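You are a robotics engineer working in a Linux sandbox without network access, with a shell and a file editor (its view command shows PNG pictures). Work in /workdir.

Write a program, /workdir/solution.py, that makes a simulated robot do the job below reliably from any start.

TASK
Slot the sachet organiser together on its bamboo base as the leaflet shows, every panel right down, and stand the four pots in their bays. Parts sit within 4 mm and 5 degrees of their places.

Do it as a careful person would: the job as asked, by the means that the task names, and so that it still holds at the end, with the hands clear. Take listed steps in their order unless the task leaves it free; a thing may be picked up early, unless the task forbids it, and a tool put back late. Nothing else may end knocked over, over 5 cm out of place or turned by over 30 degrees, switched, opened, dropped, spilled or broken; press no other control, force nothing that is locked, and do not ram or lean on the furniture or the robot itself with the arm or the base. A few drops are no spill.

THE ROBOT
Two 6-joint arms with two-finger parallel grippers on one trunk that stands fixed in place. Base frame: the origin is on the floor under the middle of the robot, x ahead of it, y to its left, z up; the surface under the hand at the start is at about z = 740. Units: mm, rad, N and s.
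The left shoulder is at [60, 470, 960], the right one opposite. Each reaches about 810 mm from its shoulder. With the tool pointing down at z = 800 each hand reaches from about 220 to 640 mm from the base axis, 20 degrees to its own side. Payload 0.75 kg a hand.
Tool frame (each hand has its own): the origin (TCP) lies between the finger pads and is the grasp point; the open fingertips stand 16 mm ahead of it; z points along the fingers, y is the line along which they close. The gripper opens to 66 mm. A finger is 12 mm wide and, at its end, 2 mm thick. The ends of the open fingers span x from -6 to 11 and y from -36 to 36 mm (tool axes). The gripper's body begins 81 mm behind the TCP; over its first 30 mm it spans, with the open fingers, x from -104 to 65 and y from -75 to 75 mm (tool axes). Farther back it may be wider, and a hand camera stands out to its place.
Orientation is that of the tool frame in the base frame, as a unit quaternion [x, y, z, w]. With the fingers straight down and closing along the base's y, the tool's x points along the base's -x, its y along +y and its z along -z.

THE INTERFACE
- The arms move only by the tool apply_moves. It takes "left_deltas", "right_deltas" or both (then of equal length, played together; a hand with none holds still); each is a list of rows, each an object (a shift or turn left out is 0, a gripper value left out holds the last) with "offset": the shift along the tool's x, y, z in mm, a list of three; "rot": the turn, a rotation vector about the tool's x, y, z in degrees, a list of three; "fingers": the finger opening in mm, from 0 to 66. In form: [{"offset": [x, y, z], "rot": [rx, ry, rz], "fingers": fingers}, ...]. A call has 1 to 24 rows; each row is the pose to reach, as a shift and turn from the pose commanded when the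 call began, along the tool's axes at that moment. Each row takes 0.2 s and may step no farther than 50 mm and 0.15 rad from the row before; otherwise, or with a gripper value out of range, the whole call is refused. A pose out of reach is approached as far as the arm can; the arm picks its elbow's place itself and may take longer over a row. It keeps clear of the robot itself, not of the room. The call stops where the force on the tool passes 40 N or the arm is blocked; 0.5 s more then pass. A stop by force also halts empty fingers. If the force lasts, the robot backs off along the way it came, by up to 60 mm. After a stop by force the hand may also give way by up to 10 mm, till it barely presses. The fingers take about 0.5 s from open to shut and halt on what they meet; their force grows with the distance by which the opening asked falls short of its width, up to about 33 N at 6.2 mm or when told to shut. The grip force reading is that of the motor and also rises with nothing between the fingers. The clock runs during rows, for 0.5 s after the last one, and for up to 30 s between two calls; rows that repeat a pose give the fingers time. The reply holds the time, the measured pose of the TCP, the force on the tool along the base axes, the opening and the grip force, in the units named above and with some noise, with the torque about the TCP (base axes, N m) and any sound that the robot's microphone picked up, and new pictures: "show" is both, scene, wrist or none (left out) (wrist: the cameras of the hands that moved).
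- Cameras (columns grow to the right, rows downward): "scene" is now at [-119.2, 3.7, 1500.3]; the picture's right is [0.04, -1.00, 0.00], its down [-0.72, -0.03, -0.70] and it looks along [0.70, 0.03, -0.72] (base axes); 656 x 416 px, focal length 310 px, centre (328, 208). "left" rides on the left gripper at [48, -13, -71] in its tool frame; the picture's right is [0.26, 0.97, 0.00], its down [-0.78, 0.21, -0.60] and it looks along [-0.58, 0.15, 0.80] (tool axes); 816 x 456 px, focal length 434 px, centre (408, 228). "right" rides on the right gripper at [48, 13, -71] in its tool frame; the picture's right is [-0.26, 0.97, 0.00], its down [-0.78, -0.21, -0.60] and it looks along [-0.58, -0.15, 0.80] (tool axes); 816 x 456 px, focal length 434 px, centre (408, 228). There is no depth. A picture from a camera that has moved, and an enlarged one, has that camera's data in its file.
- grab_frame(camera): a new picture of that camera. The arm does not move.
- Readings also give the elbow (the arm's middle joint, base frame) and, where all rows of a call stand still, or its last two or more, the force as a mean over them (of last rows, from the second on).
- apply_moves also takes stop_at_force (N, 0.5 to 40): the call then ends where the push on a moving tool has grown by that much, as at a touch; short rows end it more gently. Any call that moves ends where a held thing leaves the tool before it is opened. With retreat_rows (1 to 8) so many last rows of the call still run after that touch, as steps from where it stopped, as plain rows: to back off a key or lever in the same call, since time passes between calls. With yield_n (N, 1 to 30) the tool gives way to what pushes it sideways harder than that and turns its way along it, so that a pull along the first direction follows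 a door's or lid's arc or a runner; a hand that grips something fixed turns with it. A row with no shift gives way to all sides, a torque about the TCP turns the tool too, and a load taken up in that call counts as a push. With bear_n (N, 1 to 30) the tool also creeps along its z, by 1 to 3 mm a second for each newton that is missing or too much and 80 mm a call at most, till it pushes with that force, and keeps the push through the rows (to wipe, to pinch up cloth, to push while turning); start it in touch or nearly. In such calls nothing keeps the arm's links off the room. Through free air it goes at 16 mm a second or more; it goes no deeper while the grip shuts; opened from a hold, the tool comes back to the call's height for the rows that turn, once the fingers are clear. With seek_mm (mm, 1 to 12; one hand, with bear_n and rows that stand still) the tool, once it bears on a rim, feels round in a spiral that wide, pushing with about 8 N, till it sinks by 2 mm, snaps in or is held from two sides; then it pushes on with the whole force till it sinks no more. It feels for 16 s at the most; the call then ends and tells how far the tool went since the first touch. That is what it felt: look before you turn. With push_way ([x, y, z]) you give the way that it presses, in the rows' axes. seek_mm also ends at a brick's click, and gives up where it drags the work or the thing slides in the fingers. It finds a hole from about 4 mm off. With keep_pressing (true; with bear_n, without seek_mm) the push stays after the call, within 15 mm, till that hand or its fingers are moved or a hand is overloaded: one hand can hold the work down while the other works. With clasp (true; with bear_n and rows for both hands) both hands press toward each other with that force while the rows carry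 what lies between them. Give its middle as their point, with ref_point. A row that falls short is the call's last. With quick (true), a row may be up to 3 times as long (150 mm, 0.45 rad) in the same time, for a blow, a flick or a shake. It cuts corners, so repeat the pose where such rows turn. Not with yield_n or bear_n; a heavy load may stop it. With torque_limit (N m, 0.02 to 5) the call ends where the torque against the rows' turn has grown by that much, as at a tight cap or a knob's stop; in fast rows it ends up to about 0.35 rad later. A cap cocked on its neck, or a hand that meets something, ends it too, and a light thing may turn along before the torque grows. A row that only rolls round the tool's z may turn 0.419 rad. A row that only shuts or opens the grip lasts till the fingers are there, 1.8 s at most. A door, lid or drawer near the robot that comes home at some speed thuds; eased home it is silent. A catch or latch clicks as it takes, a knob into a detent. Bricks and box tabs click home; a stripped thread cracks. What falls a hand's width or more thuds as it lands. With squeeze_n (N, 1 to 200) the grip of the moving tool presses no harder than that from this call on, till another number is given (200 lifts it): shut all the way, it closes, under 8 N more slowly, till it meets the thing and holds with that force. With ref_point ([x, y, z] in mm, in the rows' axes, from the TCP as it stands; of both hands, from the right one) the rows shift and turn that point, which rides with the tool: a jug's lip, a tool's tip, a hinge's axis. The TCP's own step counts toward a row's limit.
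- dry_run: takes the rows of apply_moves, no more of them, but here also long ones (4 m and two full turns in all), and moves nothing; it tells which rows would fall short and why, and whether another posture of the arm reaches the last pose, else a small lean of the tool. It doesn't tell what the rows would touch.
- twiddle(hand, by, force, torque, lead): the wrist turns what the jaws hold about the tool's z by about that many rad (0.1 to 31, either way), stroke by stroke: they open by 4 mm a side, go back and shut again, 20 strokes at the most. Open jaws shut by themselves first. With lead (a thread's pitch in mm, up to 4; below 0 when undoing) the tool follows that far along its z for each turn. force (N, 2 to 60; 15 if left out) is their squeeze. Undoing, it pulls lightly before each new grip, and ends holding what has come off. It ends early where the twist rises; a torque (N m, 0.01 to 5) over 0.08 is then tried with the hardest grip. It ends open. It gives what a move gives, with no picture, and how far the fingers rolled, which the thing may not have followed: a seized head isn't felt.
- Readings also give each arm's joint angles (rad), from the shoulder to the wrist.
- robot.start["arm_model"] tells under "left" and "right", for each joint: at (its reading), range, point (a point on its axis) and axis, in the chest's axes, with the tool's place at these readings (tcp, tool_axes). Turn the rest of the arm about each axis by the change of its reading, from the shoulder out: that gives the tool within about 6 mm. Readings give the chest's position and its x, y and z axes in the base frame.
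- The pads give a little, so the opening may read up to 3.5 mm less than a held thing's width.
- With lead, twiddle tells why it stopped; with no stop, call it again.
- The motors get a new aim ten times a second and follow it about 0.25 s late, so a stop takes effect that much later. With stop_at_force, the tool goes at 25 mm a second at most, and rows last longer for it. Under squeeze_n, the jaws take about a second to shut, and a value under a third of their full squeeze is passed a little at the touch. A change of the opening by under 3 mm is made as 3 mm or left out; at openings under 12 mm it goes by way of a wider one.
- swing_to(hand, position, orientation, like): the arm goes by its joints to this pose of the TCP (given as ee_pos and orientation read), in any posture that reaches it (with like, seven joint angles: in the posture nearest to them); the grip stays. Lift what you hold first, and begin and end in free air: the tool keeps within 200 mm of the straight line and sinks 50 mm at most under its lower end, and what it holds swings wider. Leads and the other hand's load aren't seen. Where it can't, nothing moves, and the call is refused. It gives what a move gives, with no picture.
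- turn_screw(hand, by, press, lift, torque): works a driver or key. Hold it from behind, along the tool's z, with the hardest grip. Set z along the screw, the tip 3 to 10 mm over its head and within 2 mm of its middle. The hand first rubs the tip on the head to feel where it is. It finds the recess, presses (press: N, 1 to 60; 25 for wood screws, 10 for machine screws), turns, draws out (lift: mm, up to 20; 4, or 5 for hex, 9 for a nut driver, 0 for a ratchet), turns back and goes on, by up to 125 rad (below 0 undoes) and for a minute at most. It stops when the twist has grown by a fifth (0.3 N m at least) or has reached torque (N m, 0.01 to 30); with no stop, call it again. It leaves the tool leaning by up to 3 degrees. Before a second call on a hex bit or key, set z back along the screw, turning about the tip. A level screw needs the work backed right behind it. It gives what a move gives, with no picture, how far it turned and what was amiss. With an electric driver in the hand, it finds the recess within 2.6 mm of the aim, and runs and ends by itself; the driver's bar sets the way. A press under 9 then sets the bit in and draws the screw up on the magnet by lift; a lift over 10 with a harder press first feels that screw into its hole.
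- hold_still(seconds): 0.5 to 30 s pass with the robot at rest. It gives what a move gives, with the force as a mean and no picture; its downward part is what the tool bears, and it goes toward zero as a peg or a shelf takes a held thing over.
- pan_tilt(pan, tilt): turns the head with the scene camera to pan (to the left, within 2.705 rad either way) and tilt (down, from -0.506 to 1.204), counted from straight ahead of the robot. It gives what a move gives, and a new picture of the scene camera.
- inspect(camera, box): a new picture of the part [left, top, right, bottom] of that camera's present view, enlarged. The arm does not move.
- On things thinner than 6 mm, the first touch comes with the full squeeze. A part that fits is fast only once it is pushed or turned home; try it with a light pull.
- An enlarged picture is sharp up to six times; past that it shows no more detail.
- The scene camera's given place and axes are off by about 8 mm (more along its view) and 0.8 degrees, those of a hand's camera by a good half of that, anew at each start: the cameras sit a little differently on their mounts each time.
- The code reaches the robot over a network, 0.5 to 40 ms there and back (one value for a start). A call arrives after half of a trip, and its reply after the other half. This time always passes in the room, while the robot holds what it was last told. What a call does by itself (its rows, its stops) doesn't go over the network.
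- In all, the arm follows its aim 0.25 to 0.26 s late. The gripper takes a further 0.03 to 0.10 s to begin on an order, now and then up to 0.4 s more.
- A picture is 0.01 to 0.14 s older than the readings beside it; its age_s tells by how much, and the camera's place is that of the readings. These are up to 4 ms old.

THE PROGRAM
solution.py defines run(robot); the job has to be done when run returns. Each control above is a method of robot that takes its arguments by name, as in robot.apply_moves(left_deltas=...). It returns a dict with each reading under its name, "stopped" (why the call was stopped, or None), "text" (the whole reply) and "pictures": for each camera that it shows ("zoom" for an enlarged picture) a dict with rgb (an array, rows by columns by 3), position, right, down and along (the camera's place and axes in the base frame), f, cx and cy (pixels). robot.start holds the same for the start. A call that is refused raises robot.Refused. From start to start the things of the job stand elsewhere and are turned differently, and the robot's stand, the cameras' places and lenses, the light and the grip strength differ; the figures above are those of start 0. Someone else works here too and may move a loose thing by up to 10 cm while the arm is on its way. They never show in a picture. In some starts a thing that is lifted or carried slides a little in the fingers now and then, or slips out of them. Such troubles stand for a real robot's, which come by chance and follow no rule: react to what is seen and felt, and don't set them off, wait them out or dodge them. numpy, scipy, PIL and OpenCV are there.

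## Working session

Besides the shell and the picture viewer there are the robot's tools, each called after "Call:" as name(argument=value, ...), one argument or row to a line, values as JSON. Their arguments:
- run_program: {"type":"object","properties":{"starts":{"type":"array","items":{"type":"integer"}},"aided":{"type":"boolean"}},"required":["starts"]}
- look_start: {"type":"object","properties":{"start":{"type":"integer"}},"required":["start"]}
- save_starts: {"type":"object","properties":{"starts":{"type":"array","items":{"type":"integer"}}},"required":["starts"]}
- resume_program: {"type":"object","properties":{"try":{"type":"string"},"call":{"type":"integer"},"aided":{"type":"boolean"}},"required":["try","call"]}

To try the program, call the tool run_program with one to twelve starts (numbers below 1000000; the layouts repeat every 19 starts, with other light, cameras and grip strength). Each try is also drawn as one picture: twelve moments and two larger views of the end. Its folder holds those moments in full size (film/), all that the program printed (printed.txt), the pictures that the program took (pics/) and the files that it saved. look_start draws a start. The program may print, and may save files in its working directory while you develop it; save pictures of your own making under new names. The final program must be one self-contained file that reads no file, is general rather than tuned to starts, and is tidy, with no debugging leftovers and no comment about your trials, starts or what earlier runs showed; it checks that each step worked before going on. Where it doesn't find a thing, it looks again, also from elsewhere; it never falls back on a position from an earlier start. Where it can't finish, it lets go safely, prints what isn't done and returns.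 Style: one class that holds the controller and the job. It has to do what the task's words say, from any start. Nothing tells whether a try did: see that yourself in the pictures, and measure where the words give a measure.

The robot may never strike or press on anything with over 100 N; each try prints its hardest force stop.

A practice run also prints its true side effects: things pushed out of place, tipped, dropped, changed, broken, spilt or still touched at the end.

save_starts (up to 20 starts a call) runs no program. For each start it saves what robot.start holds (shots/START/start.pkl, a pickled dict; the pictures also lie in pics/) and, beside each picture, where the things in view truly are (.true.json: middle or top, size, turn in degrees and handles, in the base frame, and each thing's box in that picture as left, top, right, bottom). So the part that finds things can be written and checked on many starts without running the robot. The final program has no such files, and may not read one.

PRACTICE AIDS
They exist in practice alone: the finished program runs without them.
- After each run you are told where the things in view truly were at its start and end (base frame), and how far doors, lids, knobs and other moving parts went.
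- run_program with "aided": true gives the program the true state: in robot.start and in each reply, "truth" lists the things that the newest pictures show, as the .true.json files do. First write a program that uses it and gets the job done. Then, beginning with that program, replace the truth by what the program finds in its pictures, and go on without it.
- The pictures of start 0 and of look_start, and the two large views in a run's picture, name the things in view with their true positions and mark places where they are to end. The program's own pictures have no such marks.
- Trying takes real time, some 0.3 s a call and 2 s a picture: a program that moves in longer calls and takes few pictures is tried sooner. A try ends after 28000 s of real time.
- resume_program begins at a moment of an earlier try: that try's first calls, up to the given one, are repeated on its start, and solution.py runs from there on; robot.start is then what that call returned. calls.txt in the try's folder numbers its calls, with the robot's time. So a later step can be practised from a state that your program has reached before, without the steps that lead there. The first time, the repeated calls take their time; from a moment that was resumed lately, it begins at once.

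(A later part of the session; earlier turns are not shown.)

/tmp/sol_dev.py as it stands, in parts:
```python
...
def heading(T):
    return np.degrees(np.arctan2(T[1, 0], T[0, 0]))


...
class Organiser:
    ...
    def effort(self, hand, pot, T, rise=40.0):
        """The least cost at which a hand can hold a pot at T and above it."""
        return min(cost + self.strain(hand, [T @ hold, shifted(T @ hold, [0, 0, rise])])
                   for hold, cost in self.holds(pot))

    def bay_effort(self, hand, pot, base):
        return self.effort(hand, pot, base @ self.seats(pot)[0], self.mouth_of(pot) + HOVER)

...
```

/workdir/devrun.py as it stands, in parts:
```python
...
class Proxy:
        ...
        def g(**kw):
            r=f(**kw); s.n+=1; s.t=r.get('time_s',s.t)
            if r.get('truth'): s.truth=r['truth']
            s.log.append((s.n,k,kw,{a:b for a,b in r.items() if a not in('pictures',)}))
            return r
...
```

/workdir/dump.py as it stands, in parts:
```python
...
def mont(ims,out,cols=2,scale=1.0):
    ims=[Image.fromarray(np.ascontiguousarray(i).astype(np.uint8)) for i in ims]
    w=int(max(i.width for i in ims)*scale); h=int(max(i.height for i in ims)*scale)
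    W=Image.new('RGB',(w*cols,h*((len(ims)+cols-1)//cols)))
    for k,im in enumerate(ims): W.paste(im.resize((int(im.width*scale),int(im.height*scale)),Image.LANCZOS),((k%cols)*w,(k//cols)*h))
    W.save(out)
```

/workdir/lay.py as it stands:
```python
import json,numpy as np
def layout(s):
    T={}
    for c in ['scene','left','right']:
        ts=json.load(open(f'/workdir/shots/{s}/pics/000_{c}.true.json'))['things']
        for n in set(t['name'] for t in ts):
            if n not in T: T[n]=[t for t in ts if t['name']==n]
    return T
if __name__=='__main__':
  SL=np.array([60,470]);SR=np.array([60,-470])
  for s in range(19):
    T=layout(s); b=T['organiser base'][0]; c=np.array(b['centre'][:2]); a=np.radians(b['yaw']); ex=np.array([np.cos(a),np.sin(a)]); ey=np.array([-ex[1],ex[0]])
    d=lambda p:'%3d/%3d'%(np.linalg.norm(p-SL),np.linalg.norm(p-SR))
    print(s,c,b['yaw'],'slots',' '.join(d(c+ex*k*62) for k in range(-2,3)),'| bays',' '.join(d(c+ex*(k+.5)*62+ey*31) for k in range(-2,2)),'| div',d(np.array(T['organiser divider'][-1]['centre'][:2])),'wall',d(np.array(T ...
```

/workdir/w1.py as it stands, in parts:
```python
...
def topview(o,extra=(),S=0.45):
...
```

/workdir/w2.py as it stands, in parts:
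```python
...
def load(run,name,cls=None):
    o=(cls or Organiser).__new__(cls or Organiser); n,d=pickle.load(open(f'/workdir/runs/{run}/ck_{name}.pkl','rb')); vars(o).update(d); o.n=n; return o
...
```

```bash
cd /workdir; cat src/h_plan.py src/i_move.py
```

```text
    # ------------------------------------------------------------------ planning

    def seats(self, part):
        """The poses, in the base's frame, at which a part is in its place."""
        if part in self.dividers:
            return [pose((self.dividers.index(part) - 2) * PITCH, yaw=90)]
        if part in self.pots:
            x = (self.pots.index(part) - 1.5) * PITCH
            return [pose(x, PITCH / 2, yaw=yaw) for yaw in range(0, 360, 90)]
        return [pose(0, WALLS[part.name.split()[0]][1], yaw=yaw) for yaw in (0, 180)]

    def holds(self, part):
        """The ways to hold a part: tool poses in its frame, each with its cost."""
        def tips_at(x, z, tilt):
            return downward(x, 0, z, 0, tilt) @ pose(z=-FINGERTIP)

        if part is self.base:
            return [(pose(k * PITCH, yaw=90) @ tips_at(x, 5, tilt), tilt / 10 + np.hypot(x, k * PITCH) / 60)
                    for k, x, tilt in product((-1.5, -0.5, 0.5, 1.5), (0, -20, -40), (0, 10, 20))]
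        if part in self.dividers:
            return [(downward(28, 0, self.divider_top(28) - 8, 0, tilt), abs(tilt - 15) / 20)
                    for tilt in range(5, 50, 5)]
        if part in self.pots:
            return [(pose(yaw=yaw) @ tips_at(0, POT.height - 19, tilt), tilt / 30)
                    for yaw, tilt in product(range(0, 360, 90), range(0, 55, 10))]
        places = (-14, -76) if part.name == "notched wall" else (-14, -22, -31, -76)
        return [(tips_at(x, part.shape.high[1] - 25, tilt), tilt / 30 + abs(x) / 20)
                for x, tilt in product(places, range(0, 50, 5))]

    def opening_for(self, part):
        return PITCH - 2 if part is self.base else OPEN if part in self.pots else 20.0

    def mouth_of(self, part):
        """How far above its seat a part is when it begins to enter."""
        return TAB[1] if part in self.dividers else WALLS["tall"][0] if part in self.pots else part.shape.high[1]

    def strain(self, hand, poses):
        """How awkward the poses are for an arm; infinite if one is out of reach."""
        worst = 0.0
        for T in poses:
            q = self.joints_for(hand, T, PLANNED_REACH)
            if q is None:
                return np.inf
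            stretch = np.linalg.norm(transform(T, hand.wrist) - hand.shoulder)
            worst = max(worst, (max(stretch - 520, 250 - stretch, 0) / 35) ** 2 + (q[3] / 1.2) ** 2 + (q[5] / 2) ** 2)
        return worst

    def plan(self, part, goals, hands, rise=40.0):
        """The easiest way to take a part from where it is to one of the goals, or None."""
        start, options = self.place_of(part), []
        held = [(hand, (inverse(part.T), 0)) for hand in hands if hand.held is part]
        for hand, (hold, cost) in held or product(hands, self.holds(part)):
            taking = self.strain(hand, [start @ hold, shifted(start @ hold, [0, 0, 50])])
            for goal in goals if taking < np.inf else ():
                putting = self.strain(hand, [goal @ hold, shifted(goal @ hold, [0, 0, rise])])
                if putting < np.inf:
                    options.append(Record(hand=hand, hold=hold, goal=goal, cost=cost + 0.5 * taking + putting))
        hulls, best = self.hand_hulls(self.opening_for(part)), None
        everything, others = self.outline_of(self.things), self.outline_of(set(self.things) - {part})
        for way in sorted(options, key=lambda way: way.cost):
            if best and way.cost > best.cost:
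                break
            room = min(*self.clearance(hulls, [start @ way.hold], everything),
                       *self.clearance(hulls, [way.goal @ way.hold], others))
            way.cost += (max(7 - room, 0) / 2) ** 2
            if room > 1 and (not best or way.cost < best.cost):
                best = way
        return best

    def on_table(self, points, margin):
        return (np.abs(transform(inverse(self.table.T), points)[..., :2]) < self.table.shape.high[:2] - margin).all(-1)

    def base_track(self, goal):
        """Poses of the base on its straight way to a goal."""
        return [between(self.base.T, goal, share) for share in np.linspace(0, 1, 5)]

    def room_for_base(self, poses, things):
        points = self.outline_of(things)
        return min(self.distance_to(T, self.base.shape, points).min() for T in poses)

    def base_goal(self):
        """Where the base should stand so that the arms reach all its slots without stretching."""
        tasks = ((self.left, pose(2 * PITCH, 28, 95, 90) @ downward(tilt=22)),
                 (self.right, pose(25, PITCH, 170, 180) @ downward(tilt=25)),
                 (self.right, pose(20, -PITCH, 80, 180) @ downward(tilt=12)))
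        wrists = [(transform(T, hand.wrist), hand.shoulder) for hand, T in tasks]
        holders, options = [self.divider_holder, self.wall_holder], []
        for dx, dy, turn in product(range(-220, 30, 10), range(-120, 130, 10), range(-48, 24, 4)):
            T = shifted(self.base.T @ pose(yaw=turn), [dx, dy, 0])
            if abs(heading(T) + 90) < 25:
                stretch = np.array([np.linalg.norm(transform(T, wrist) - shoulder) for wrist, shoulder in wrists])
                cost = (np.maximum(stretch - 540, 0) ** 2).sum() / 400 + np.hypot(dx, dy) / 150 + abs(turn) / 30
                options.append((cost, T))
        passing, least, best = min(12, self.room_for_base([self.base.T], holders) - 2), np.inf, self.base.T
        for cost, T in sorted(options, key=lambda option: option[0]):
            if cost < least and self.on_table(transform(T, self.base.shape.corners), 8).all():
                room = self.room_for_base([T], holders)
                cost += (max(50 - room, 0) / 14) ** 2
                if cost < least and room > 18 and self.room_for_base(self.base_track(T), holders) > passing:
                    least, best = cost, T
        return best

    def spare_places(self, pot, track, hands):
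        """Free spots on the table for a pot, off the base's track; first those near it and the hands."""
        places = np.array(list(product(range(200, 700, 10), range(-650, 650, 10), [TABLE_Z])))
        places = places[self.on_table(places, 42)]
        taken = [(thing.T, thing.shape) for thing in self.things if thing.parent is None and thing is not pot]
        room = np.min([self.distance_to(T, shape, places)
                       for T, shape in taken + [(T, self.base.shape) for T in track]], axis=0)
        cost = np.linalg.norm(places - pot.T[:3, 3], axis=1) / 300 + (np.maximum(105 - room, 0) / 30) ** 2
        cost += ~self.on_table(places, 55) * 0.5 + np.maximum(places[:, 0] - 480, 0) / 40
        for hand in hands:
            cost += (np.maximum(np.linalg.norm((places - hand.shoulder)[:, :2], axis=1) - 520, 0) / 60) ** 2
        return [pose(*places[k]) for k in np.argsort(cost) if room[k] > 55][:120:3]

    def effort(self, hand, pot, T, rise=40.0):
        """The least cost at which a hand can hold a pot at T and above it."""
        return min(cost + self.strain(hand, [T @ hold, shifted(T @ hold, [0, 0, rise])])
                   for hold, cost in self.holds(pot))

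    def bay_effort(self, hand, pot, base):
        return self.effort(hand, pot, base @ self.seats(pot)[0], self.mouth_of(pot) + HOVER)

    # ------------------------------------------------------------------ checking by sight

    def look(self, cameras, points, things, free, wanted):
        """Fits the things to close views of the points, and corrects the hands that took part.

        Each of the wanted groups of things has to be confirmed, if need be with wider spreads.
        """
        hands = [hand for hand in self.hands.values() if hand.camera in cameras]
        views = [self.snap(camera, points) for camera in cameras]
        loose = [(hand.tool, spread(1, 1, 1, 0.25, 0.25, 0.25)) for hand in hands]
        before = [(node, node.T) for node, _ in free + loose]
        for widen, guesses in ((1, 60), (3, 150)):
            result = self.fit(views, things, [(node, widen * basis) for node, basis in free] + loose, guesses)
            missing = [group[0].name for group in wanted if not self.confirmed(result, group, 0.5)]
            if not missing:
                for hand in hands:
                    hand.correction = hand.tool.T @ inverse(self.tool_at(hand, hand.q)) @ hand.correction
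                return result
            for node, T in before:
                node.T = T
        raise Trouble(f"the {missing[0]} is not seen where it should be")

    def locate(self, hand, root):
        """Refines the place of a thing on the table with the hand's camera."""
        family = self.family(root)
        self.look([hand.camera, self.head], self.outline_of(family), family, [(root, spread(4, 4, yaw=2))], [family])

    def watch(self, hand):
        """Takes a hand to where it looks at the base from its own side."""
        yaws = heading(self.base.T) + 90 - SIDE[hand.name] * np.arange(65, 115, 5)
        poses = [self.viewpoint(hand, self.base.T[:3, 3], yaw, 38, TABLE_Z + 200) for yaw in yaws]
        costs = [self.strain(hand, [T]) + k / 4 for k, T in enumerate(poses)]
        self.travel(hand, poses[np.argmin(costs)], OPEN)

    @staticmethod
    def slack_in_grip(part, *sigmas):
        """The spread of a held part about the fingers' pads, in the part's own frame."""
        return np.array([to_twist(inverse(part.T) @ from_twist(twist) @ part.T) for twist in spread(*sigmas).T]).T

    def sight(self, part):
        """Measures how a part lies over the base and in the fingers; returns how far it is above its seat."""
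        panels = [other for other in self.dividers + self.walls if other.parent is self.base and other is not part]
        free = [(panel, spread(roll=0.7) if panel in self.dividers else spread(0.8)) for panel in panels]
        slack = (spread(0.7, 0.7, 2, 0.7, 0.7, 0.5) if part.parent is self.base
                 else self.slack_in_grip(part, 2.5, 0.3, 2.5, 0.5, 2, 0.4))
        round_seat = transform(self.base.T @ part.seat, rectangle(150, 130) @ np.eye(2, 3))
        self.look([self.left.camera, self.right.camera, self.head], np.vstack([self.outline_of([part]), round_seat]),
                  [self.base, part, *panels], [(self.base, spread(2, 2, yaw=1)), (part, slack), *free],
                  [[self.base], [part]])
        for panel in panels:
            panel.T = panel.seat
        corners = part.shape.corners
        return (transform(inverse(self.base.T @ part.seat) @ self.place_of(part), corners) - corners)[:, 2].max()

    # ------------------------------------------------------------------ taking and putting

    def approach(self, way, part, height):
        """Brings the open hand to this height over its hold on a part, and looks where the part is."""
        def over(rise):
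            return shifted(self.place_of(part) @ way.hold, [0, 0, rise])

        self.travel(way.hand, over(50), self.opening_for(part))
        self.glide(way.hand, over(height), pace=6, fingers=self.opening_for(part))
        self.locate(way.hand, part.parent or part)
        self.settle(way.hand, over(height), (3, 2, 6))
        return over(0)

    def has_hold(self, hand, part):
        width = POT.width if part in self.pots else PITCH - GROOVE[0] if part is self.base else PANEL
        return max(width - 4, 1.5) < hand.gap < width + 1.5

    def grip(self, hand, part):
        self.set_fingers(hand, 0)
        if not self.has_hold(hand, part):
            self.set_fingers(hand, self.opening_for(part))
            raise Trouble(f"the {hand.name} hand did not get hold of the {part.name}")
        self.attach(part, hand.tool)
        hand.held = part

    def take(self, way, part):
        """Picks a part up, unless the hand has it already, and lifts it clear of what it stood in."""
        hand = way.hand
        if hand.held is not part:
            grip = self.approach(way, part, 30 if part in self.pots else 36)
            self.glide(hand, grip, pace=6)
            self.settle(hand, grip)
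            self.grip(hand, part)
            part.T = from_twist(to_twist(part.T @ way.hold) * [1, 0, 1, 0, 1, 0]) @ inverse(way.hold)
            self.lift(hand, 40)

    def let_go(self, hand, parent):
        """Eases the hand's push, opens it and lifts it off the part, which now rides on the parent."""
        part, hand.held = hand.held, None
        self.attach(part, parent)
        self.relax(hand)
        self.set_fingers(hand, hand.gap + 3)
        self.set_fingers(hand, self.opening_for(part))
        self.lift(hand, 45)

    def stand_upright(self, thing, height):
        thing.T = pose(*thing.T[:2, 3], height, heading(thing.T))

    def shift_pot(self, pot, hand, taker, track):
        """Stands a pot on a free part of the table, off the track and where the taker reaches it."""
        for place in self.spare_places(pot, track, {hand, taker}):
            facing = np.degrees(np.arctan2(*(place[:3, 3] - taker.shoulder)[1::-1]))
            goals = [place @ pose(yaw=facing + yaw) for yaw in range(0, 360, 90)]
            way = self.effort(taker, pot, goals[0]) < 6 and self.plan(pot, goals, [hand])
            if way:
                break
        else:
            raise Trouble(f"there is no room to stand the {pot.name} aside")
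        self.park(self.hands[OTHER[hand.name]])
        self.take(way, pot)
        self.travel(hand, shifted(way.goal, [0, 0, 30]) @ inverse(pot.T))
        self.glide(hand, shifted(way.goal, [0, 0, -3]) @ inverse(pot.T), pace=4)
        self.let_go(hand, None)
        self.stand_upright(pot, TABLE_Z)
        self.locate(hand, pot)

    def feel_for_groove(self, hand, entry, point):
        """Dips a point that rides on the tool into a groove, a little to either side if it meets the rim.

        At the pose entry the point is in the groove's mouth. Returns the sideways shift at which it went in.
        """
        across = entry[:3, 1]
        for side in (0, 0.8, -0.8, 0, 1.6, -1.6):
            above = shifted(entry, side * across + [0, 0, 3.5])
            self.glide(hand, above, pace=3)
            self.settle(hand, above, (1.2, 0.5, 2), [point], 10)
            self.glide(hand, shifted(entry, side * across - [0, 0, 6.5]), pace=1.2)
            offset = transform(hand.tool.T, point) - transform(entry, point)
            if offset[2] < -2.8:
                return offset @ across * across
        raise Trouble(f"the {hand.name} hand does not find the groove")

    def draw_base(self, goal):
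        """Slides the base to the goal with a fingertip in each of two grooves."""
        way = self.plan(self.base, [goal], self.hands.values())
        if not way:
            raise Trouble("no hand reaches the base")
        hand, height = way.hand, self.base.T[2, 3]
        self.park(self.hands[OTHER[hand.name]])
        self.feel_for_groove(hand, shifted(self.approach(way, self.base, 4), [0, 0, -5]), (0, 0, FINGERTIP))
        self.grip(hand, self.base)
        aim = goal
        for _ in range(3):
            self.glide(hand, aim @ inverse(self.base.T), pace=5)
            miss = to_twist(inverse(self.place_of(self.base)) @ goal) * [1, 1, 0, 0, 0, 1]
            if np.abs(miss * [1, 1, 0, 0, 0, 150]).max() < 3:
                break
            aim = aim @ from_twist(miss)
        self.let_go(hand, None)
        self.stand_upright(self.base, height)
        self.locate(hand, self.base)

    # ------------------------------------------------------------------ slotting together

    def tool_over(self, part, height, forward=0.0):
        """The tool pose that holds a part at this height over its seat, and so much nearer the base's front."""
        return self.base.T @ shifted(part.seat, [0, -forward, height]) @ inverse(part.T)

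    def slot_divider(self, hand, part):
        """Puts the tab's rear corner in its groove and then lowers the rest."""
        corner = np.array([TAB[0] / 2 - TAB[2], 0, -TAB[1]])

        def tool(depth, lean=5.0):
            T = pose(*corner + [-0.5 * lean, 0, TAB[1] - depth], pitch=lean) @ pose(*-corner)
            return self.base.T @ part.seat @ T @ inverse(part.T)

        self.travel(hand, tool(-HOVER))
        self.sight(part)
        side = self.feel_for_groove(hand, tool(0), transform(part.T, corner))
        self.glide(hand, *[shifted(T, side) for T in (tool(7), tool(8, 0), tool(TAB[1] + 6, 0))], pace=2)

    def pass_ledge(self, hand, part, ledge, forward):
        """Lowers a part past a height at which it can catch, drawing back and aiming anew if it does."""
        ends = np.outer((1, -1), part.shape.high * [1, 0, 0])
        for _ in range(4):
            above = self.tool_over(part, ledge + 6, forward)
            self.glide(hand, above, pace=4)
            self.settle(hand, above, (1.2, 1.2, 4), transform(part.T, ends), 8)
            self.glide(hand, self.tool_over(part, ledge - 10, forward), pace=2.5)
            if self.sight(part) < ledge - 4:
                return
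            self.relax(hand)
            self.glide(hand, shifted(hand.tool.T, [0, 0, HOVER]), pace=4)
            self.sight(part)
        raise Trouble(f"the {part.name} catches on its way down")

    def lower_in(self, hand, part):
        """Lowers a wall or a pot straight into its place."""
        mouth = self.mouth_of(part)
        self.travel(hand, self.tool_over(part, mouth + HOVER))
        self.sight(part)
        ledges = ((mouth, 0.8), (WALLS["low"][0], -0.8)) if part in self.pots else ((mouth, 0), (mouth / 2, 0))
        for ledge, forward in ledges:
            self.pass_ledge(hand, part, ledge, forward)
        self.glide(hand, self.tool_over(part, -4), pace=4)

    def put_in(self, part):
        """Takes a part to its place, lets go once it is seen to be down, and looks that it stays so."""
        goals = [self.base.T @ seat for seat in self.seats(part)]
        way = self.plan(part, goals, self.hands.values(), self.mouth_of(part) + HOVER)
        if not way:
            raise Trouble(f"no hand can take the {part.name} to its place")
        hand, part.seat = way.hand, inverse(self.base.T) @ way.goal
        self.watch(self.hands[OTHER[hand.name]])
        self.take(way, part)
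        (self.slot_divider if part in self.dividers else self.lower_in)(hand, part)
        if self.sight(part) > 4:
            raise Trouble(f"the {part.name} does not go down")
        self.let_go(hand, self.base)
        if self.sight(part) > 2.5:
            raise Trouble(f"the {part.name} is not right down")
        part.T = part.seat
```

```bash
cd /workdir; cat src/j_job.py; echo -----; cat x3.py; echo -----; cat devrun.py; echo -----; cat dev.py; echo ----; cat mk.py; echo ----; cat w2.py; echo ---; cat ev.py; echo; echo ---; cat ovm.py; echo ---; cat t22.py
```

```text
    # ------------------------------------------------------------------ the job

    def prepare(self):
        for hand in self.hands.values():
            self.take_command(hand)
        for hand in self.hands.values():
            self.park(hand)
        self.survey()
        for hand, holder in ((self.left, self.divider_holder), (self.right, self.wall_holder)):
            self.calibrate(hand, holder)
            self.park(hand)

    def arrange(self):
        """Stands the pots where they are wanted and draws the base within reach of both hands."""
        goal = self.base_goal()
        track = self.base_track(goal)
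        for pot in sorted(self.pots, key=lambda pot: self.room_for_base(track, [pot])):
            near = [hand for hand in self.hands.values() if self.plan(pot, [pot.T], [hand])]
            if not near:
                raise Trouble(f"no hand reaches the {pot.name}")
            hand = min(self.hands.values(), key=lambda hand: self.bay_effort(hand, pot, goal) + 5 * (hand not in near))
            if hand not in near:
                self.shift_pot(pot, near[0], hand, ())
            if self.room_for_base(track, [pot]) < 25:
                self.shift_pot(pot, hand, hand, track)
        self.draw_base(goal)

    def pots_in_turn(self):
        """The pots, that with the most awkward bay first, while no other stands in the hand's way."""
        return sorted(self.pots, key=lambda pot: -min(self.bay_effort(hand, pot, self.base.T)
                                                      for hand in self.hands.values()
                                                      if self.effort(hand, pot, pot.T) < np.inf))

    def take_stock(self):
        """Takes the hands clear and finds again what has moved."""
        for hand in self.hands.values():
            if hand.held is self.base:
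                self.let_go(hand, None)
                self.stand_upright(self.base, TABLE_Z + BASE_SIZE[2])
            elif hand.held and not self.has_hold(hand, hand.held):
                raise Trouble(f"the {hand.held.name} has slipped out of the fingers")
            self.lift(hand, 40)
        for hand in self.hands.values():
            self.park(hand)
        moved = []
        for root in [thing for thing in self.things if thing.parent is None]:
            family = self.family(root)
            try:
                self.look([self.head], self.outline_of(family), family, [(root, spread(2, 2, yaw=1))], [family])
            except Trouble:
                moved.append(root)
        self.things = [thing for thing in self.things if thing not in moved and thing.parent not in moved]
        for root in moved:
            if not self.find(root):
                raise Trouble(f"cannot find the {root.name}")

    def persist(self, step, *arguments):
        """Does a step; after a mishap it takes stock and tries again."""
        for _ in range(3):
            try:
                return step(*arguments)
            except Trouble as trouble:
                print(f"Trying again, as {trouble}.")
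                self.take_stock()
        return step(*arguments)
-----
def tw(T): return to_twist(T)*[1,1,1,573,573,573]
class Test(Dev):
    def look(s,cameras,points,things,free,wanted):
        s.tag='look'; b=[n.T for n,_ in free]; hs=[h for h in s.hands.values() if h.camera in cameras]; tb=[h.tool.T for h in hs]; n0=s.nfit
        try: return super().look(cameras,points,things,free,wanted)
        finally:
            s.tag=''; r=s.last
            s.say('look%s'%('' if s.nfit==n0+1 else '-WIDE'),*['%s %s'%(n.name[:6],tw(inverse(T)@n.T).round(1)) for (n,_),T in zip(free[:2],b)],*['%s %.1f/%.1f'%(h.name[0],np.linalg.norm(tw(inverse(T)@h.tool.T)[:3]),np.linalg.norm(tw(inverse(T)@h.tool.T)[3:])) for h,T in zip(hs,tb)],'|',' '.join('%.2f/%d'%(v.share,v.count) for v in list(r.seen.values())[:2]),'min %.2f'%min(v.share for v in r.seen.values() if v.count))
    def grip(s,hand,part):
        try: super().grip(hand,part)
        finally: s.say('grip',hand.name,part.name,hand.gap,s.reading[hand.name+'_grasp_force'])
    def sight(s,part):
        r=super().sight(part); s.say('  sight',part.name,'%.1f'%r,tw(inverse(s.base.T@part.seat)@s.place_of(part)),[s.reading[h+'_contact_force'] for h in HANDS if s.hands[h].held]); return r
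    def feel_for_groove(s,hand,entry,point):
        s.feel=(entry,point)
        try: return super().feel_for_groove(hand,entry,point)
        finally: s.feel=None
    def settle(s,hand,T,tolerance=(3,2,3),points=((0,0,0),),tries=4):
        n=s.robot.n; super().settle(hand,T,tolerance,points,tries)
        if tries>4:
            a=T[:3,1]; m=(transform(hand.tool.T,points)-transform(T,points))@np.array([np.cross(a,[0,0,1]),a,[0,0,1]]).T
            s.say('  settle',s.robot.n-n,m.ravel())
    def glide(s,hand,*poses,pace=8.0,fingers=None):
        super().glide(hand,*poses,pace=pace,fingers=fingers)
        if getattr(s,'feel',None) and pace<2:
            e,p=s.feel; d=transform(hand.tool.T,p)-transform(e,p); s.say('  peck side %.1f z %.1f'%(d@e[:3,1],d[2]),s.reading[hand.name+'_contact_force'])
    def take(s,way,part):
        s.say('TAKE',part.name,way.hand.name,'tilt %.0f'%np.degrees(np.arccos(-way.hold[2,2])),'x %.0f'%(way.hold@pose(z=16))[0,3],'cost %.1f'%way.cost); super().take(way,part)
    def take_stock(s):
        s.say('TROUBLE',repr(sys.exc_info()[1])); s.nt=getattr(s,'nt',0)+1; s.save('trouble%d'%s.nt); super().take_stock()
    def true_rel(s):
        T=s.robot.truth; b=[t for t in T if t['name']=='organiser base']
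        if not b: return s.say('no base in truth')
        B=pose(*b[0]['centre'][:2],758,b[0]['yaw']); out=[]
        for t in T:
            p=transform(inverse(B),t['centre'])
            if abs(p[0])<150 and abs(p[1])<90 and t is not b[0]: out.append('%s%s y%d t%s'%(t['name'][:3],p.round(),(t['yaw']-b[0]['yaw']+45)%90-45,t.get('tilt')))
        s.say('TRUTH',*out)
    def go(s):
        st=vars(s).setdefault('stage',[])
        def step(name,f,*a):
            if name not in st: f(*a); st.append(name); s.save(name)
        step('prepared',s.prepare); step('arranged',s.persist,s.arrange)
        for k,p in enumerate(s.dividers+s.walls): step('p%d'%k,s.persist,s.put_in,p)
        if 'order' not in vars(s): s.order=s.pots_in_turn()
        for p in s.order: step(p.name.split()[0],s.persist,s.put_in,p)
        for h in s.hands.values(): s.park(h)
        s.snap(s.head); s.true_rel(); print('FINISHED')
-----

# ---------------------------------------------------------------- development wrapper
import sys, os, pickle, time, json, traceback
sys.path.insert(0,'/workdir')
from dev import draw
from PIL import Image
np.set_printoptions(precision=1,suppress=True,linewidth=200)
CFG=json.load(open('/workdir/cfg.json'))
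class Proxy:
    def __init__(s,robot): s._r=robot; s.start=robot.start; s.Refused=robot.Refused; s.n=0; s.truth=robot.start.get('truth'); s.log=[]; s.t=robot.start.get('time_s',0)
    def __getattr__(s,k):
        f=getattr(s._r,k)
        def g(**kw):
            r=f(**kw); s.n+=1; s.t=r.get('time_s',s.t)
            if r.get('truth'): s.truth=r['truth']
            s.log.append((s.n,k,kw,{a:b for a,b in r.items() if a not in('pictures',)}))
            return r
        return g
class Pk(pickle.Pickler):
    def reducer_override(s,o):
        if type(o).__name__=='Record' and not isinstance(o,type): return (mkrec,(),dict(vars(o)))
        return NotImplemented
import dev
dev.Record=Record; mkrec=dev.mkrec
class Dev(Organiser):
    nfit=0; tag=''
    def say(s,*a):
        with open('log.txt','a') as f: print('[%d %.0fs]'%(s.robot.n,s.robot.t),*a,file=f)
    def fit(s,views,things,free,guesses=24):
        r=super().fit(views,things,free,guesses); s.nfit+=1; s.last=r
        if s.tag and hasattr(r,'groups'):
            os.makedirs('ov',exist_ok=True)
            for k,v in enumerate(views): Image.fromarray(draw(s,v,r)).save('ov/%04d_%03d_%s_%s.jpg'%(s.robot.n,s.nfit,s.tag,v.camera.name),quality=88)
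        return r
    def shares(s,r): return ' '.join('%s %.2f/%d'%(t.name.replace(' ','_'),v.share,v.count) for t,v in r.seen.items() if v.count)
    def save(s,name):
        d={k:v for k,v in vars(s).items() if k not in('robot','last')}; d['reading']={k:v for k,v in s.reading.items() if k!='pictures'}
        with open('ck_%s.pkl'%name,'wb') as f: Pk(f).dump((s.robot.n,d))
        s.say('checkpoint',name)
    @classmethod
    def make(cls,robot):
        p=Proxy(robot)
        if not CFG.get('resume'): return cls(p)
        s=cls.__new__(cls); p.n,d=pickle.load(open(CFG['resume'],'rb')); vars(s).update(d); s.robot=p; return s
def run(robot):
    s=Test.make(robot)
    try: s.go()
    except Exception as e:
        s.say(traceback.format_exc()); s.save('end'); print('EXC',repr(e),'after',getattr(s,'stage',[''])[-1:])
    pickle.dump(s.robot.log,open('calls.pkl','wb'))
-----
import importlib,sys,pickle,numpy as np,cv2,glob,json
np.set_printoptions(precision=2,suppress=True,linewidth=200)
from dump import mont
def build(parts=None):
    fs=sorted(glob.glob('/workdir/src/[a-z]_*.py'))
    if parts: fs=[f for f in fs if f.split('/')[-1][0] in parts]
    return ''.join(open(f).read() for f in fs)
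def module(parts=None):
    import types
    m=types.ModuleType('sol'); open('/tmp/sol_dev.py','w').write(build(parts)); exec(compile(build(parts),'/tmp/sol_dev.py','exec'),m.__dict__); return m
def draw(o,view,res=None,things=None,gamma=0.7,S=1):
    im=(255*(np.clip(view.rgb,0,255)/255)**gamma).astype(np.uint8)
    im=cv2.resize(im,None,fx=S,fy=S,interpolation=cv2.INTER_CUBIC)
    gs=[g for g in res.groups if g.view is view] if res else [o.visible_edges(view,t,o.robot_depth(view)) for t in things]
    for g in gs:
        p=o.project(view,g.points)[0]
        for k,q in enumerate(p):
            f=g.found[k] if res else True
            c=((0,200,255) if g.crease[k] else (0,255,0)) if f else ((255,0,255) if g.crease[k] else (255,0,0))
            cv2.circle(im,(int((q[0]*S-.5)*8),int((q[1]*S-.5)*8)),8,c,-1,cv2.LINE_AA,3)
    return im
def log(run): return pickle.load(open(f'/workdir/runs/{run}/log.pkl','rb'))
def mkrec(): return Record()
----
import sys,json
from dev import build
json.dump(dict(a.split('=') for a in sys.argv[2:]),open('/workdir/cfg.json','w'))
open('/workdir/solution.py','w').write(build()+(open('/workdir/devrun.py').read()+open(sys.argv[1]).read() if len(sys.argv)>1 else ''))
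----
# load a checkpoint offline
from dev import *
import dev,time
m=module(); globals().update({k:v for k,v in vars(m).items() if k[:2]!='__'}); dev.Record=Record
from PIL import Image
def load(run,name,cls=None):
    o=(cls or Organiser).__new__(cls or Organiser); n,d=pickle.load(open(f'/workdir/runs/{run}/ck_{name}.pkl','rb')); vars(o).update(d); o.n=n; return o
def calls(run): return pickle.load(open(f'/workdir/runs/{run}/calls.pkl','rb'))
---
# truth events: things that moved between pictures
import sys,pickle,numpy as np,re
for run in sys.argv[1:]:
    C=pickle.load(open(f'runs/{run}/calls.pkl','rb')); last={}; out=[]
    takes=[(int(m[1]),m[2]) for m in re.finditer(r'\[(\d+) \d+s\] (?:TAKE|grip \w+) (\w+)',open(f'runs/{run}/log.txt').read())]
    for n,k,kw,r in C:
        if r.get('stopped'): out.append('%d STOP %s'%(n,r['stopped'][:70]))
        if r.get('sound') or 'thud' in r.get('text',''): out.append('%d SOUND %s'%(n,r.get('sound')))
        for t in r.get('truth') or []:
            nm=t['name']
            if 'organiser divider' in nm: continue
            p=np.r_[t['centre'],t['yaw']]
            if nm in last:
                d=p-last[nm][1]; d[3]=(d[3]+180)%360-180
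                cur=[w for m,w in takes if last[nm][0]-25<=m<=n]+[w for m,w in takes if m<=n][-1:]
                held=any(w in nm for w in cur) or ('pot' in nm or 'wall' in nm and 'holder' not in nm) and 'base' in cur and False
                if (np.abs(d[:3]).max()>3.5 or abs(d[3])>2.5) and not held: out.append('%d-%d %s moved %s'%(last[nm][0],n,nm,d))
            last[nm]=(n,p)
    print(run,*out,sep='\n   ')

---
import sys,glob,numpy as np
from dump import mont
from PIL import Image
run=sys.argv[1]; fs=[f for p in sys.argv[2].split(',') for f in sorted(glob.glob(f'/workdir/runs/{run}/ov/{p}*'))]
print([f.split('/')[-1] for f in fs])
mont([np.array(Image.open(f)) for f in fs],'/workdir/pics/m1.png',int(sys.argv[3]) if len(sys.argv)>3 else 2,float(sys.argv[4]) if len(sys.argv)>4 else 0.8)
---
from w1 import *
# offline dry run of the arrangement
class Dry(Organiser):
    def park(s,h): pass
    def take(s,way,part): s.way=way; print(part.name[0].upper()+way.hand.name[0],way.goal[:2,3].round(),round(np.degrees(np.arccos(-way.hold[2,2]))),'c%.1f'%way.cost,end='; '); part.T=way.goal; s.t0=time.time()
    travel=glide=lift=let_go=locate=lambda s,*a,**k:None
    def draw_base(s,goal):
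        w=s.plan(s.base,[goal],s.hands.values()); print('base',w and w.hand.name,w and (w.hold@pose(z=16))[:2,3]); s.base.T=goal
ims=[]
for k in range(19):
    o=truthworld(k,Dry); print(k,end=' '); o.t0=time.time()
    try: o.arrange()
    except Trouble as e: print('   TROUBLE',e)
    ims.append(topview(o)); out=[]
    for p in o.dividers+o.walls+o.pots_in_turn():
        w=o.plan(p,[o.base.T@x for x in o.seats(p)],o.hands.values(),o.mouth_of(p)+16)
        out.append('--' if not w else '%s%s%d%s/%.0f'%(p.name[0].upper() if p in o.pots else '',w.hand.name[0],round(np.degrees(np.arccos(-w.hold[2,2]))),('@%d'%round((w.hold@pose(z=16))[0,3]) if p in o.walls else ""),w.cost))
        p.parent=o.base; p.T=o.seats(p)[0]
    print('   ',*out)
mont(ims[:15],'pics/m1.png',3,0.7)
```

```bash
cd /workdir; cat w1.py; ls runs | tail -20; tail -n 30 runs/017_start11/log.txt | cut -c1-220; echo; grep -n "TAKE\|TROUBLE" runs/017_start15/log.txt | cut -c1-200; echo;  grep -n "TAKE\|TROUBLE" runs/017_start13/log.txt | cut -c1-200
```

```text
# offline world from the truth of a layout
from dev import *
from lay import layout
import time
m=module(); globals().update({k:v for k,v in vars(m).items() if k[:2]!='__'})
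class R0: pass
def truthworld(s,cls=None):
    r=R0(); r.start=pickle.load(open(f'/workdir/shots/{s}/start.pkl','rb')); o=(cls or Organiser)(r); T=layout(s)
    P=lambda t,z,dy=0: pose(*t['centre'][:2],z,t['yaw']+dy)
    o.base.T=P(T['organiser base'][0],758); o.divider_holder.T=P(T['organiser divider'][2],758); o.wall_holder.T=P(T['tall organiser wall'][0],756,-90)
    for p,c in zip(o.pots,POT_COLOURS): p.T=P([T[n][0] for n in T if n.startswith(c)][0],740)
    pic=r.start['pictures']['scene']; wide=o.as_view(pic,o.head)
    o.table.T=o.candidates(wide,o.table,1)[0]
    o.fit([wide],[o.table],[(o.table,spread(20,20,yaw=2)),(o.head,spread(5,5,12,.6,.6,.6))])
    o.things=[o.base,o.divider_holder,o.wall_holder]+o.parts
    return o
def topview(o,extra=(),S=0.45):
    im=np.full((int(700*S),int(1400*S),3),255,np.uint8)
    px=lambda p:np.round(np.c_[700-p[:,1],850-p[:,0]]*S).astype(np.int32)
    def box(T,sh,c):
        cv2.polylines(im,[cv2.convexHull(px(transform(T,sh.corners)))],True,c,1)
    C={'black':(0,0,0),'grey':(128,128,128),'bamboo':(200,130,40),'red':(255,0,0),'green':(0,160,0),'blue':(0,0,255),'yellow':(200,200,0),'table':(100,200,255)}
    for t in [o.table]+o.things: box(o.place_of(t),t.shape,C[t.shape.colour])
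    for T,sh in extra: box(T,sh,(255,0,255))
    return im
015_start0
015_start1
015_start2
015_start3
016_start0
016_start1
016_start4
016_start5
016_start6
016_start7
017_start10
017_start11
017_start12
017_start13
017_start14
017_start15
017_start16
017_start17
017_start8
017_start9
  File "solution.py", line 1474, in go
    for k,p in enumerate(s.dividers+s.walls): step('p%d'%k,s.persist,s.put_in,p)
                                              ~~~~^^^^^^^^^^^^^^^^^^^^^^^^^^^^^^
  File "solution.py", line 1472, in step
    if name not in st: f(*a); st.append(name); s.save(name)
                       ~^^^^
  File "solution.py", line 1380, in persist
    return step(*arguments)
  File "solution.py", line 1308, in put_in
    (self.slot_divider if part in self.dividers else self.lower_in)(hand, part)
    ~~~~~~~~~~~~~~~~~~~~~~~~~~~~~~~~~~~~~~~~~~~~~~~~~~~~~~~~~~~~~~~^^^^^^^^^^^^
  File "solution.py", line 1271, in slot_divider
    side = self.feel_for_groove(hand, tool(0), transform(part.T, corner))
  File "solution.py", line 1446, in feel_for_groove
    try: return super().feel_for_groove(hand,entry,point)
                ~~~~~~~~~~~~~~~~~~~~~~~^^^^^^^^^^^^^^^^^^
  File "solution.py", line 1227, in feel_for_groove
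    self.glide(hand, above, pace=3)
    ~~~~~~~~~~^^^^^^^^^^^^^^^^^^^^^
  File "solution.py", line 1454, in glide
    super().glide(hand,*poses,pace=pace,fingers=fingers)
    ~~~~~~~~~~~~~^^^^^^^^^^^^^^^^^^^^^^^^^^^^^^^^^^^^^^^
  File "solution.py", line 673, in glide
    corners = [self.reachable(hand, between(A, B, share))
               ~~~~~~~~~~~~~~^^^^^^^^^^^^^^^^^^^^^^^^^^^^
  File "solution.py", line 667, in reachable
    raise Trouble(f"the {hand.name} hand cannot reach {T[:3, 3].round()}")
<run_path>.Trouble: the left hand cannot reach [ 369. -113.  849.]

[275 438s] checkpoint end

2:[57 79s] TAKE green pot left tilt 0 x 0 cost 0.1
6:[72 107s] TAKE red pot right tilt 20 x 0 cost 1.9
10:[88 136s] TAKE yellow pot right tilt 20 x 0 cost 0.8
14:[105 169s] TAKE yellow pot left tilt 20 x 0 cost 0.7
24:[142 236s] TAKE divider left tilt 20 x 33 cost 0.3
36:[166 266s] TAKE divider left tilt 25 x 35 cost 0.6
48:[190 302s] TAKE divider left tilt 30 x 36 cost 1.0
60:[219 343s] TAKE divider left tilt 35 x 37 cost 1.7
72:[249 387s] TAKE divider left tilt 40 x 38 cost 3.4
84:[276 432s] TAKE tall wall right tilt 35 x -14 cost 5.4
100:[310 472s] TAKE low wall right tilt 20 x -76 cost 5.0
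116:[346 515s] TAKE notched wall right tilt 20 x -76 cost 4.7
132:[381 557s] TAKE blue pot right tilt 40 x 0 cost 6.0
148:[416 601s] TROUBLE Trouble('no hand can take the green pot to its place')
156:[426 616s] TROUBLE Trouble('no hand can take the green pot to its place')
164:[436 624s] TROUBLE Trouble('no hand can take the green pot to its place')

2:[57 78s] TAKE green pot left tilt 0 x 0 cost 0.1
6:[71 100s] TAKE red pot left tilt 0 x 0 cost 0.0
10:[87 128s] TAKE yellow pot right tilt 20 x 0 cost 1.5
14:[103 161s] TAKE yellow pot left tilt 0 x 0 cost 0.0
24:[135 225s] TAKE divider left tilt 15 x 32 cost 0.2
36:[163 262s] TAKE divider left tilt 15 x 32 cost 0.2
48:[189 299s] TAKE divider left tilt 15 x 32 cost 0.3
60:[213 334s] TAKE divider left tilt 15 x 32 cost 0.3
72:[242 378s] TAKE divider left tilt 20 x 33 cost 1.1
84:[273 429s] TAKE tall wall right tilt 35 x -76 cost 7.5
100:[306 471s] TAKE low wall right tilt 20 x -76 cost 6.0
116:[344 520s] TAKE notched wall right tilt 20 x -76 cost 4.9
132:[378 563s] TAKE blue pot right tilt 50 x 0 cost 7.1
148:[416 622s] TAKE red pot left tilt 10 x 0 cost 2.9
151:[423 633s] TROUBLE Trouble('the left hand finds no free way')
158:[433 650s] TAKE red pot left tilt 11 x -0 cost 2.9
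172:[462 686s] TAKE green pot left tilt 0 x 0 cost 0.2
188:[495 726s] TAKE yellow pot left tilt 0 x 0 cost 0.3
```

```bash
cd /workdir; cat > t29.py <<'E'
from w2 import *
from w1 import topview
ims=[]
for run,ck in (('017_start11','end'),('017_start15','end'),('017_start13','trouble1'),('017_start14','end')):
    o=load(run,ck); ims.append(topview(o,S=0.6)); print(run,o.base.T[:2,3],heading(o.base.T),[h.shoulder for h in o.hands.values()])
mont(ims,'pics/m1.png',2,1.0)
o=load('017_start15','end'); g=o.pots[1]
for h in o.hands.values():
    print(h.name,'effort',o.effort(h,g,g.T),o.bay_effort(h,g,o.base.T))
E
python3 t29.py; python3 t22.py; grep -n "TAKE\|TROUBLE" runs/017_start11/log.txt | cut -c1-200
```

```text
017_start11 [340.33  12.56] -92.89906410502552 [array([ 64.28, 464.05, 960.23]), array([  60.81, -474.7 ,  960.43])]
017_start15 [472.86  55.71] -113.92985456716993 [array([ 56.53, 473.11, 961.81]), array([  57.6 , -466.48,  960.96])]
017_start13 [370.45 124.3 ] -92.43260396624966 [array([ 59.4 , 469.9 , 960.87]), array([  53.34, -469.92,  961.2 ])]
017_start14 [320.53 125.27] -88.87063034231709 [array([ 53.51, 473.56, 960.29]), array([  54.98, -469.41,  962.62])]
left effort 0.0009722251395178718 1.4654786514173235
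right effort inf 3.6934183807342142
0 Gl [290. 370.] 0 c0.1; Rl [310. 500.] 10 c1.0; Yr [290.  10.] 10 c0.6; Yl [390. 620.] 0 c0.1; base left [-31.   0.]
    l15/0 l15/0 l15/0 l15/0 l25/2 r35@-14/5 r20@-14/3 r20@-14/4 Br30/5 Rl10/3 Gl0/0 Yl0/0
1 Gl [340. 390.] 0 c0.1; Rr [ 320. -350.] 10 c0.5; Yr [310.   0.] 10 c0.5; Yl [400. 510.] 10 c0.3; base left [-31. -40.]
    l15/0 l15/0 l15/0 l20/1 l35/3 r35@-14/4 r20@-14/3 r20@-14/2 Br30/5 Rr10/2 Gl10/3 Yl0/1
2 Gl [330. 600.] 0 c0.0; Rr [ 340. -280.] 30 c3.5; Yr [330.   0.] 10 c0.5; Yl [460. 630.] 10 c0.3; base left [-31. -40.]
    l15/0 l15/0 l15/0 l15/1 l25/4 r35@-14/6 r20@-14/4 r20@-14/2 Br40/6 Rr20/4 Gl0/0 Yl0/0
3 Gl [330. 390.] 0 c0.0; Rl [360. 520.] 0 c0.2; Yr [320. -10.] 20 c0.9; Yl [330. 640.] 10 c0.4; base left [-31.   0.]
    l15/0 l15/0 l15/0 l15/0 l25/1 r35@-76/7 r20@-76/6 r20@-76/5 Br40/7 Rl20/3 Gl0/0 Yl0/0
4 Gl [300. 500.] 0 c0.1; Rr [ 290. -420.] 0 c0.1; base left [-93. -20.]
    l15/0 l15/0 l15/0 l20/1 l25/3 r30@-14/3 r20@-14/2 r20@-14/2 Yr50/9 Br20/3 Gl10/2 Rr10/1
5 Rl [280. 410.] 0 c0.1; Gl [390. 500.] 0 c0.0; Yr [270.  10.] 10 c0.8; Yl [280. 590.] 0 c0.0; base left [-31.   0.]
    l15/0 l15/0 l15/0 l15/0 l20/2 r35@-14/4 r20@-14/3 r20@-14/2 Br30/5 Rl20/3 Yl0/0 Gl0/0
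6 Gl [350. 590.] 0 c0.0; Rr [ 480. -300.] 10 c0.6; Yr [340.   0.] 30 c1.8; Yl [480. 610.] 10 c0.4; base left [-31. -40.]
    l15/0 l15/0 l15/0 l20/1 l30/3 r30@-76/7 r20@-76/5 r20@-76/5 Br40/6 Rr30/3 Gl0/1 Yl0/0
7 Gl [340. 410.] 0 c0.0; Rl [350. 540.] 0 c0.0; Yr [330.  20.] 30 c1.5; Yl [420. 640.] 0 c0.2; base left [-31. -20.]
    l15/0 l15/0 l15/0 l15/0 l15/1 r40@-76/14 r20@-76/9 r25@-14/9 Br50/11 Rl10/2 Gl0/0 Yl0/0
8 Gl [390. 350.] 0 c0.0; Rr [ 480. -430.] 10 c0.5; Yr [390. -10.] 30 c1.7; Yl [410. 480.] 20 c0.7; base left [-31. -40.]
    l20/1 l15/1 l15/1 l30/2 l40/6 r35@-76/9 r20@-76/6 r20@-76/5 Br50/7 Rr30/5 Gl20/2 Yl0/1
9 Gl [360. 350.] 0 c0.0; Rr [ 340. -420.] 10 c0.8; Yr [340.   0.] 10 c0.6; Yl [440. 460.] 10 c0.4; base left [-93. -40.]
    l15/0 l15/0 l15/0 l20/1 l30/2 r35@-14/5 r20@-76/5 r20@-76/5 Br40/5 Rr20/4 Gl10/2 Yl0/1
10 Gl [290. 330.] 0 c0.0; Rr [ 290. -510.] 0 c0.0; base left [-31. -40.]
    l15/0 l15/0 l15/0 l15/0 l30/2 r30@-14/3 r20@-14/2 r20@-14/2 Yr50/9 Br20/4 Rr10/2 Gl10/2
11 Gl [280. 480.] 0 c0.1; Rr [ 300. -400.] 0 c0.0; base left [-93. -40.]
    l15/0 l15/0 l15/0 l25/3 l45/9 r25@-14/2 r10@-22/2 r20@-14/2 Yr40/7 Gl10/2 Br20/2 Rr0/0
12 Gl [340. 330.] 0 c0.0; Rr [ 430. -440.] 10 c0.4; Yr [340.   0.] 10 c0.5; Yl [380. 460.] 10 c0.4; base left [-93. -40.]
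    l15/0 l15/0 l15/0 l25/1 l35/3 r35@-14/5 r20@-14/4 r20@-76/5 Br40/5 Rr20/3 Gl20/3 Yl0/1
13 Gl [340. 390.] 0 c0.1; Rl [370. 520.] 0 c0.0; Yr [340.  50.] 30 c1.6; Yl [450. 640.] 0 c0.0; base left [-31. -20.]
    l15/0 l15/0 l15/0 l15/0 l20/1 r35@-76/8 r20@-76/6 r20@-76/5 Br40/8 Rl20/3 Gl0/0 Yl0/0
14 Gl [280. 580.] 0 c0.0; Rl [480. 640.] 0 c0.0; Yr [280.  40.] 20 c1.0; Yl [270. 350.] 0 c0.0; base left [-31.   0.]
    l15/0 l15/0 l15/0 l15/0 l15/1 r35@-14/5 r20@-14/4 r20@-76/5 Br40/5 Rl10/1 Gl0/0 Yl0/0
15 Gl [410. 310.] 0 c0.1; Rr [ 380. -360.] 20 c2.0; Yr [380.   0.] 20 c0.8; Yl [440. 440.] 20 c0.7; base left [-93. -40.]
    l15/0 l15/0 l20/1 l35/2 l40/6 r35@-76/7 r20@-76/5 r20@-14/2 Br40/6 Rr30/4 Gl20/3 Yl10/2
16 Gl [290. 370.] 0 c0.0; Rl [290. 510.] 0 c0.0; Yr [280.  10.] 10 c0.5; Yl [370. 630.] 0 c0.0; base left [-31. -20.]
    l15/0 l15/0 l15/0 l15/0 l15/1 r35@-14/4 r20@-14/3 r20@-14/2 Br30/5 Rl10/2 Yl0/0 Gl0/0
17 Gl [350. 560.] 0 c0.0; Rr [ 500. -290.] 10 c0.7; Yr [350.  20.] 20 c1.2; Yl [480. 610.] 10 c0.3; base left [-31. -40.]
    l15/0 l15/0 l15/0 l15/1 l30/3 r30@-76/7 r20@-76/5 r20@-14/4 Br40/6 Rr30/3 Gl0/1 Yl0/0
18 Gl [300. 340.] 0 c0.1; Rr [ 300. -350.] 0 c0.4; Yr [300.   0.] 10 c0.5; Yl [310. 480.] 0 c0.3; base left [-31.   0.]
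    l15/0 l15/0 l15/0 l15/0 l25/3 r35@-14/4 r20@-14/3 r20@-14/2 Br30/5 Rr10/2 Gl0/0 Yl0/0
2:[57 77s] TAKE green pot left tilt 0 x 0 cost 0.1
6:[73 110s] TAKE red pot right tilt 0 x 0 cost 0.0
16:[104 170s] TAKE divider left tilt 15 x 32 cost 0.5
28:[127 198s] TAKE divider left tilt 15 x 32 cost 0.5
40:[151 231s] TAKE divider left tilt 15 x 32 cost 0.4
52:[178 271s] TAKE divider left tilt 25 x 35 cost 2.6
66:[208 315s] TAKE divider left tilt 45 x 39 cost 9.4
71:[223 341s] TROUBLE Trouble('the left hand cannot reach [ 369. -113.  852.]')
80:[235 362s] TAKE divider left tilt 46 x 41 cost 5.2
83:[240 372s] TROUBLE Trouble('the left hand cannot reach [ 369. -113.  852.]')
92:[252 394s] TAKE divider left tilt 46 x 41 cost 5.2
95:[257 404s] TROUBLE Trouble('the left hand cannot reach [ 369. -113.  848.]')
104:[270 428s] TAKE divider left tilt 46 x 42 cost 5.2
```

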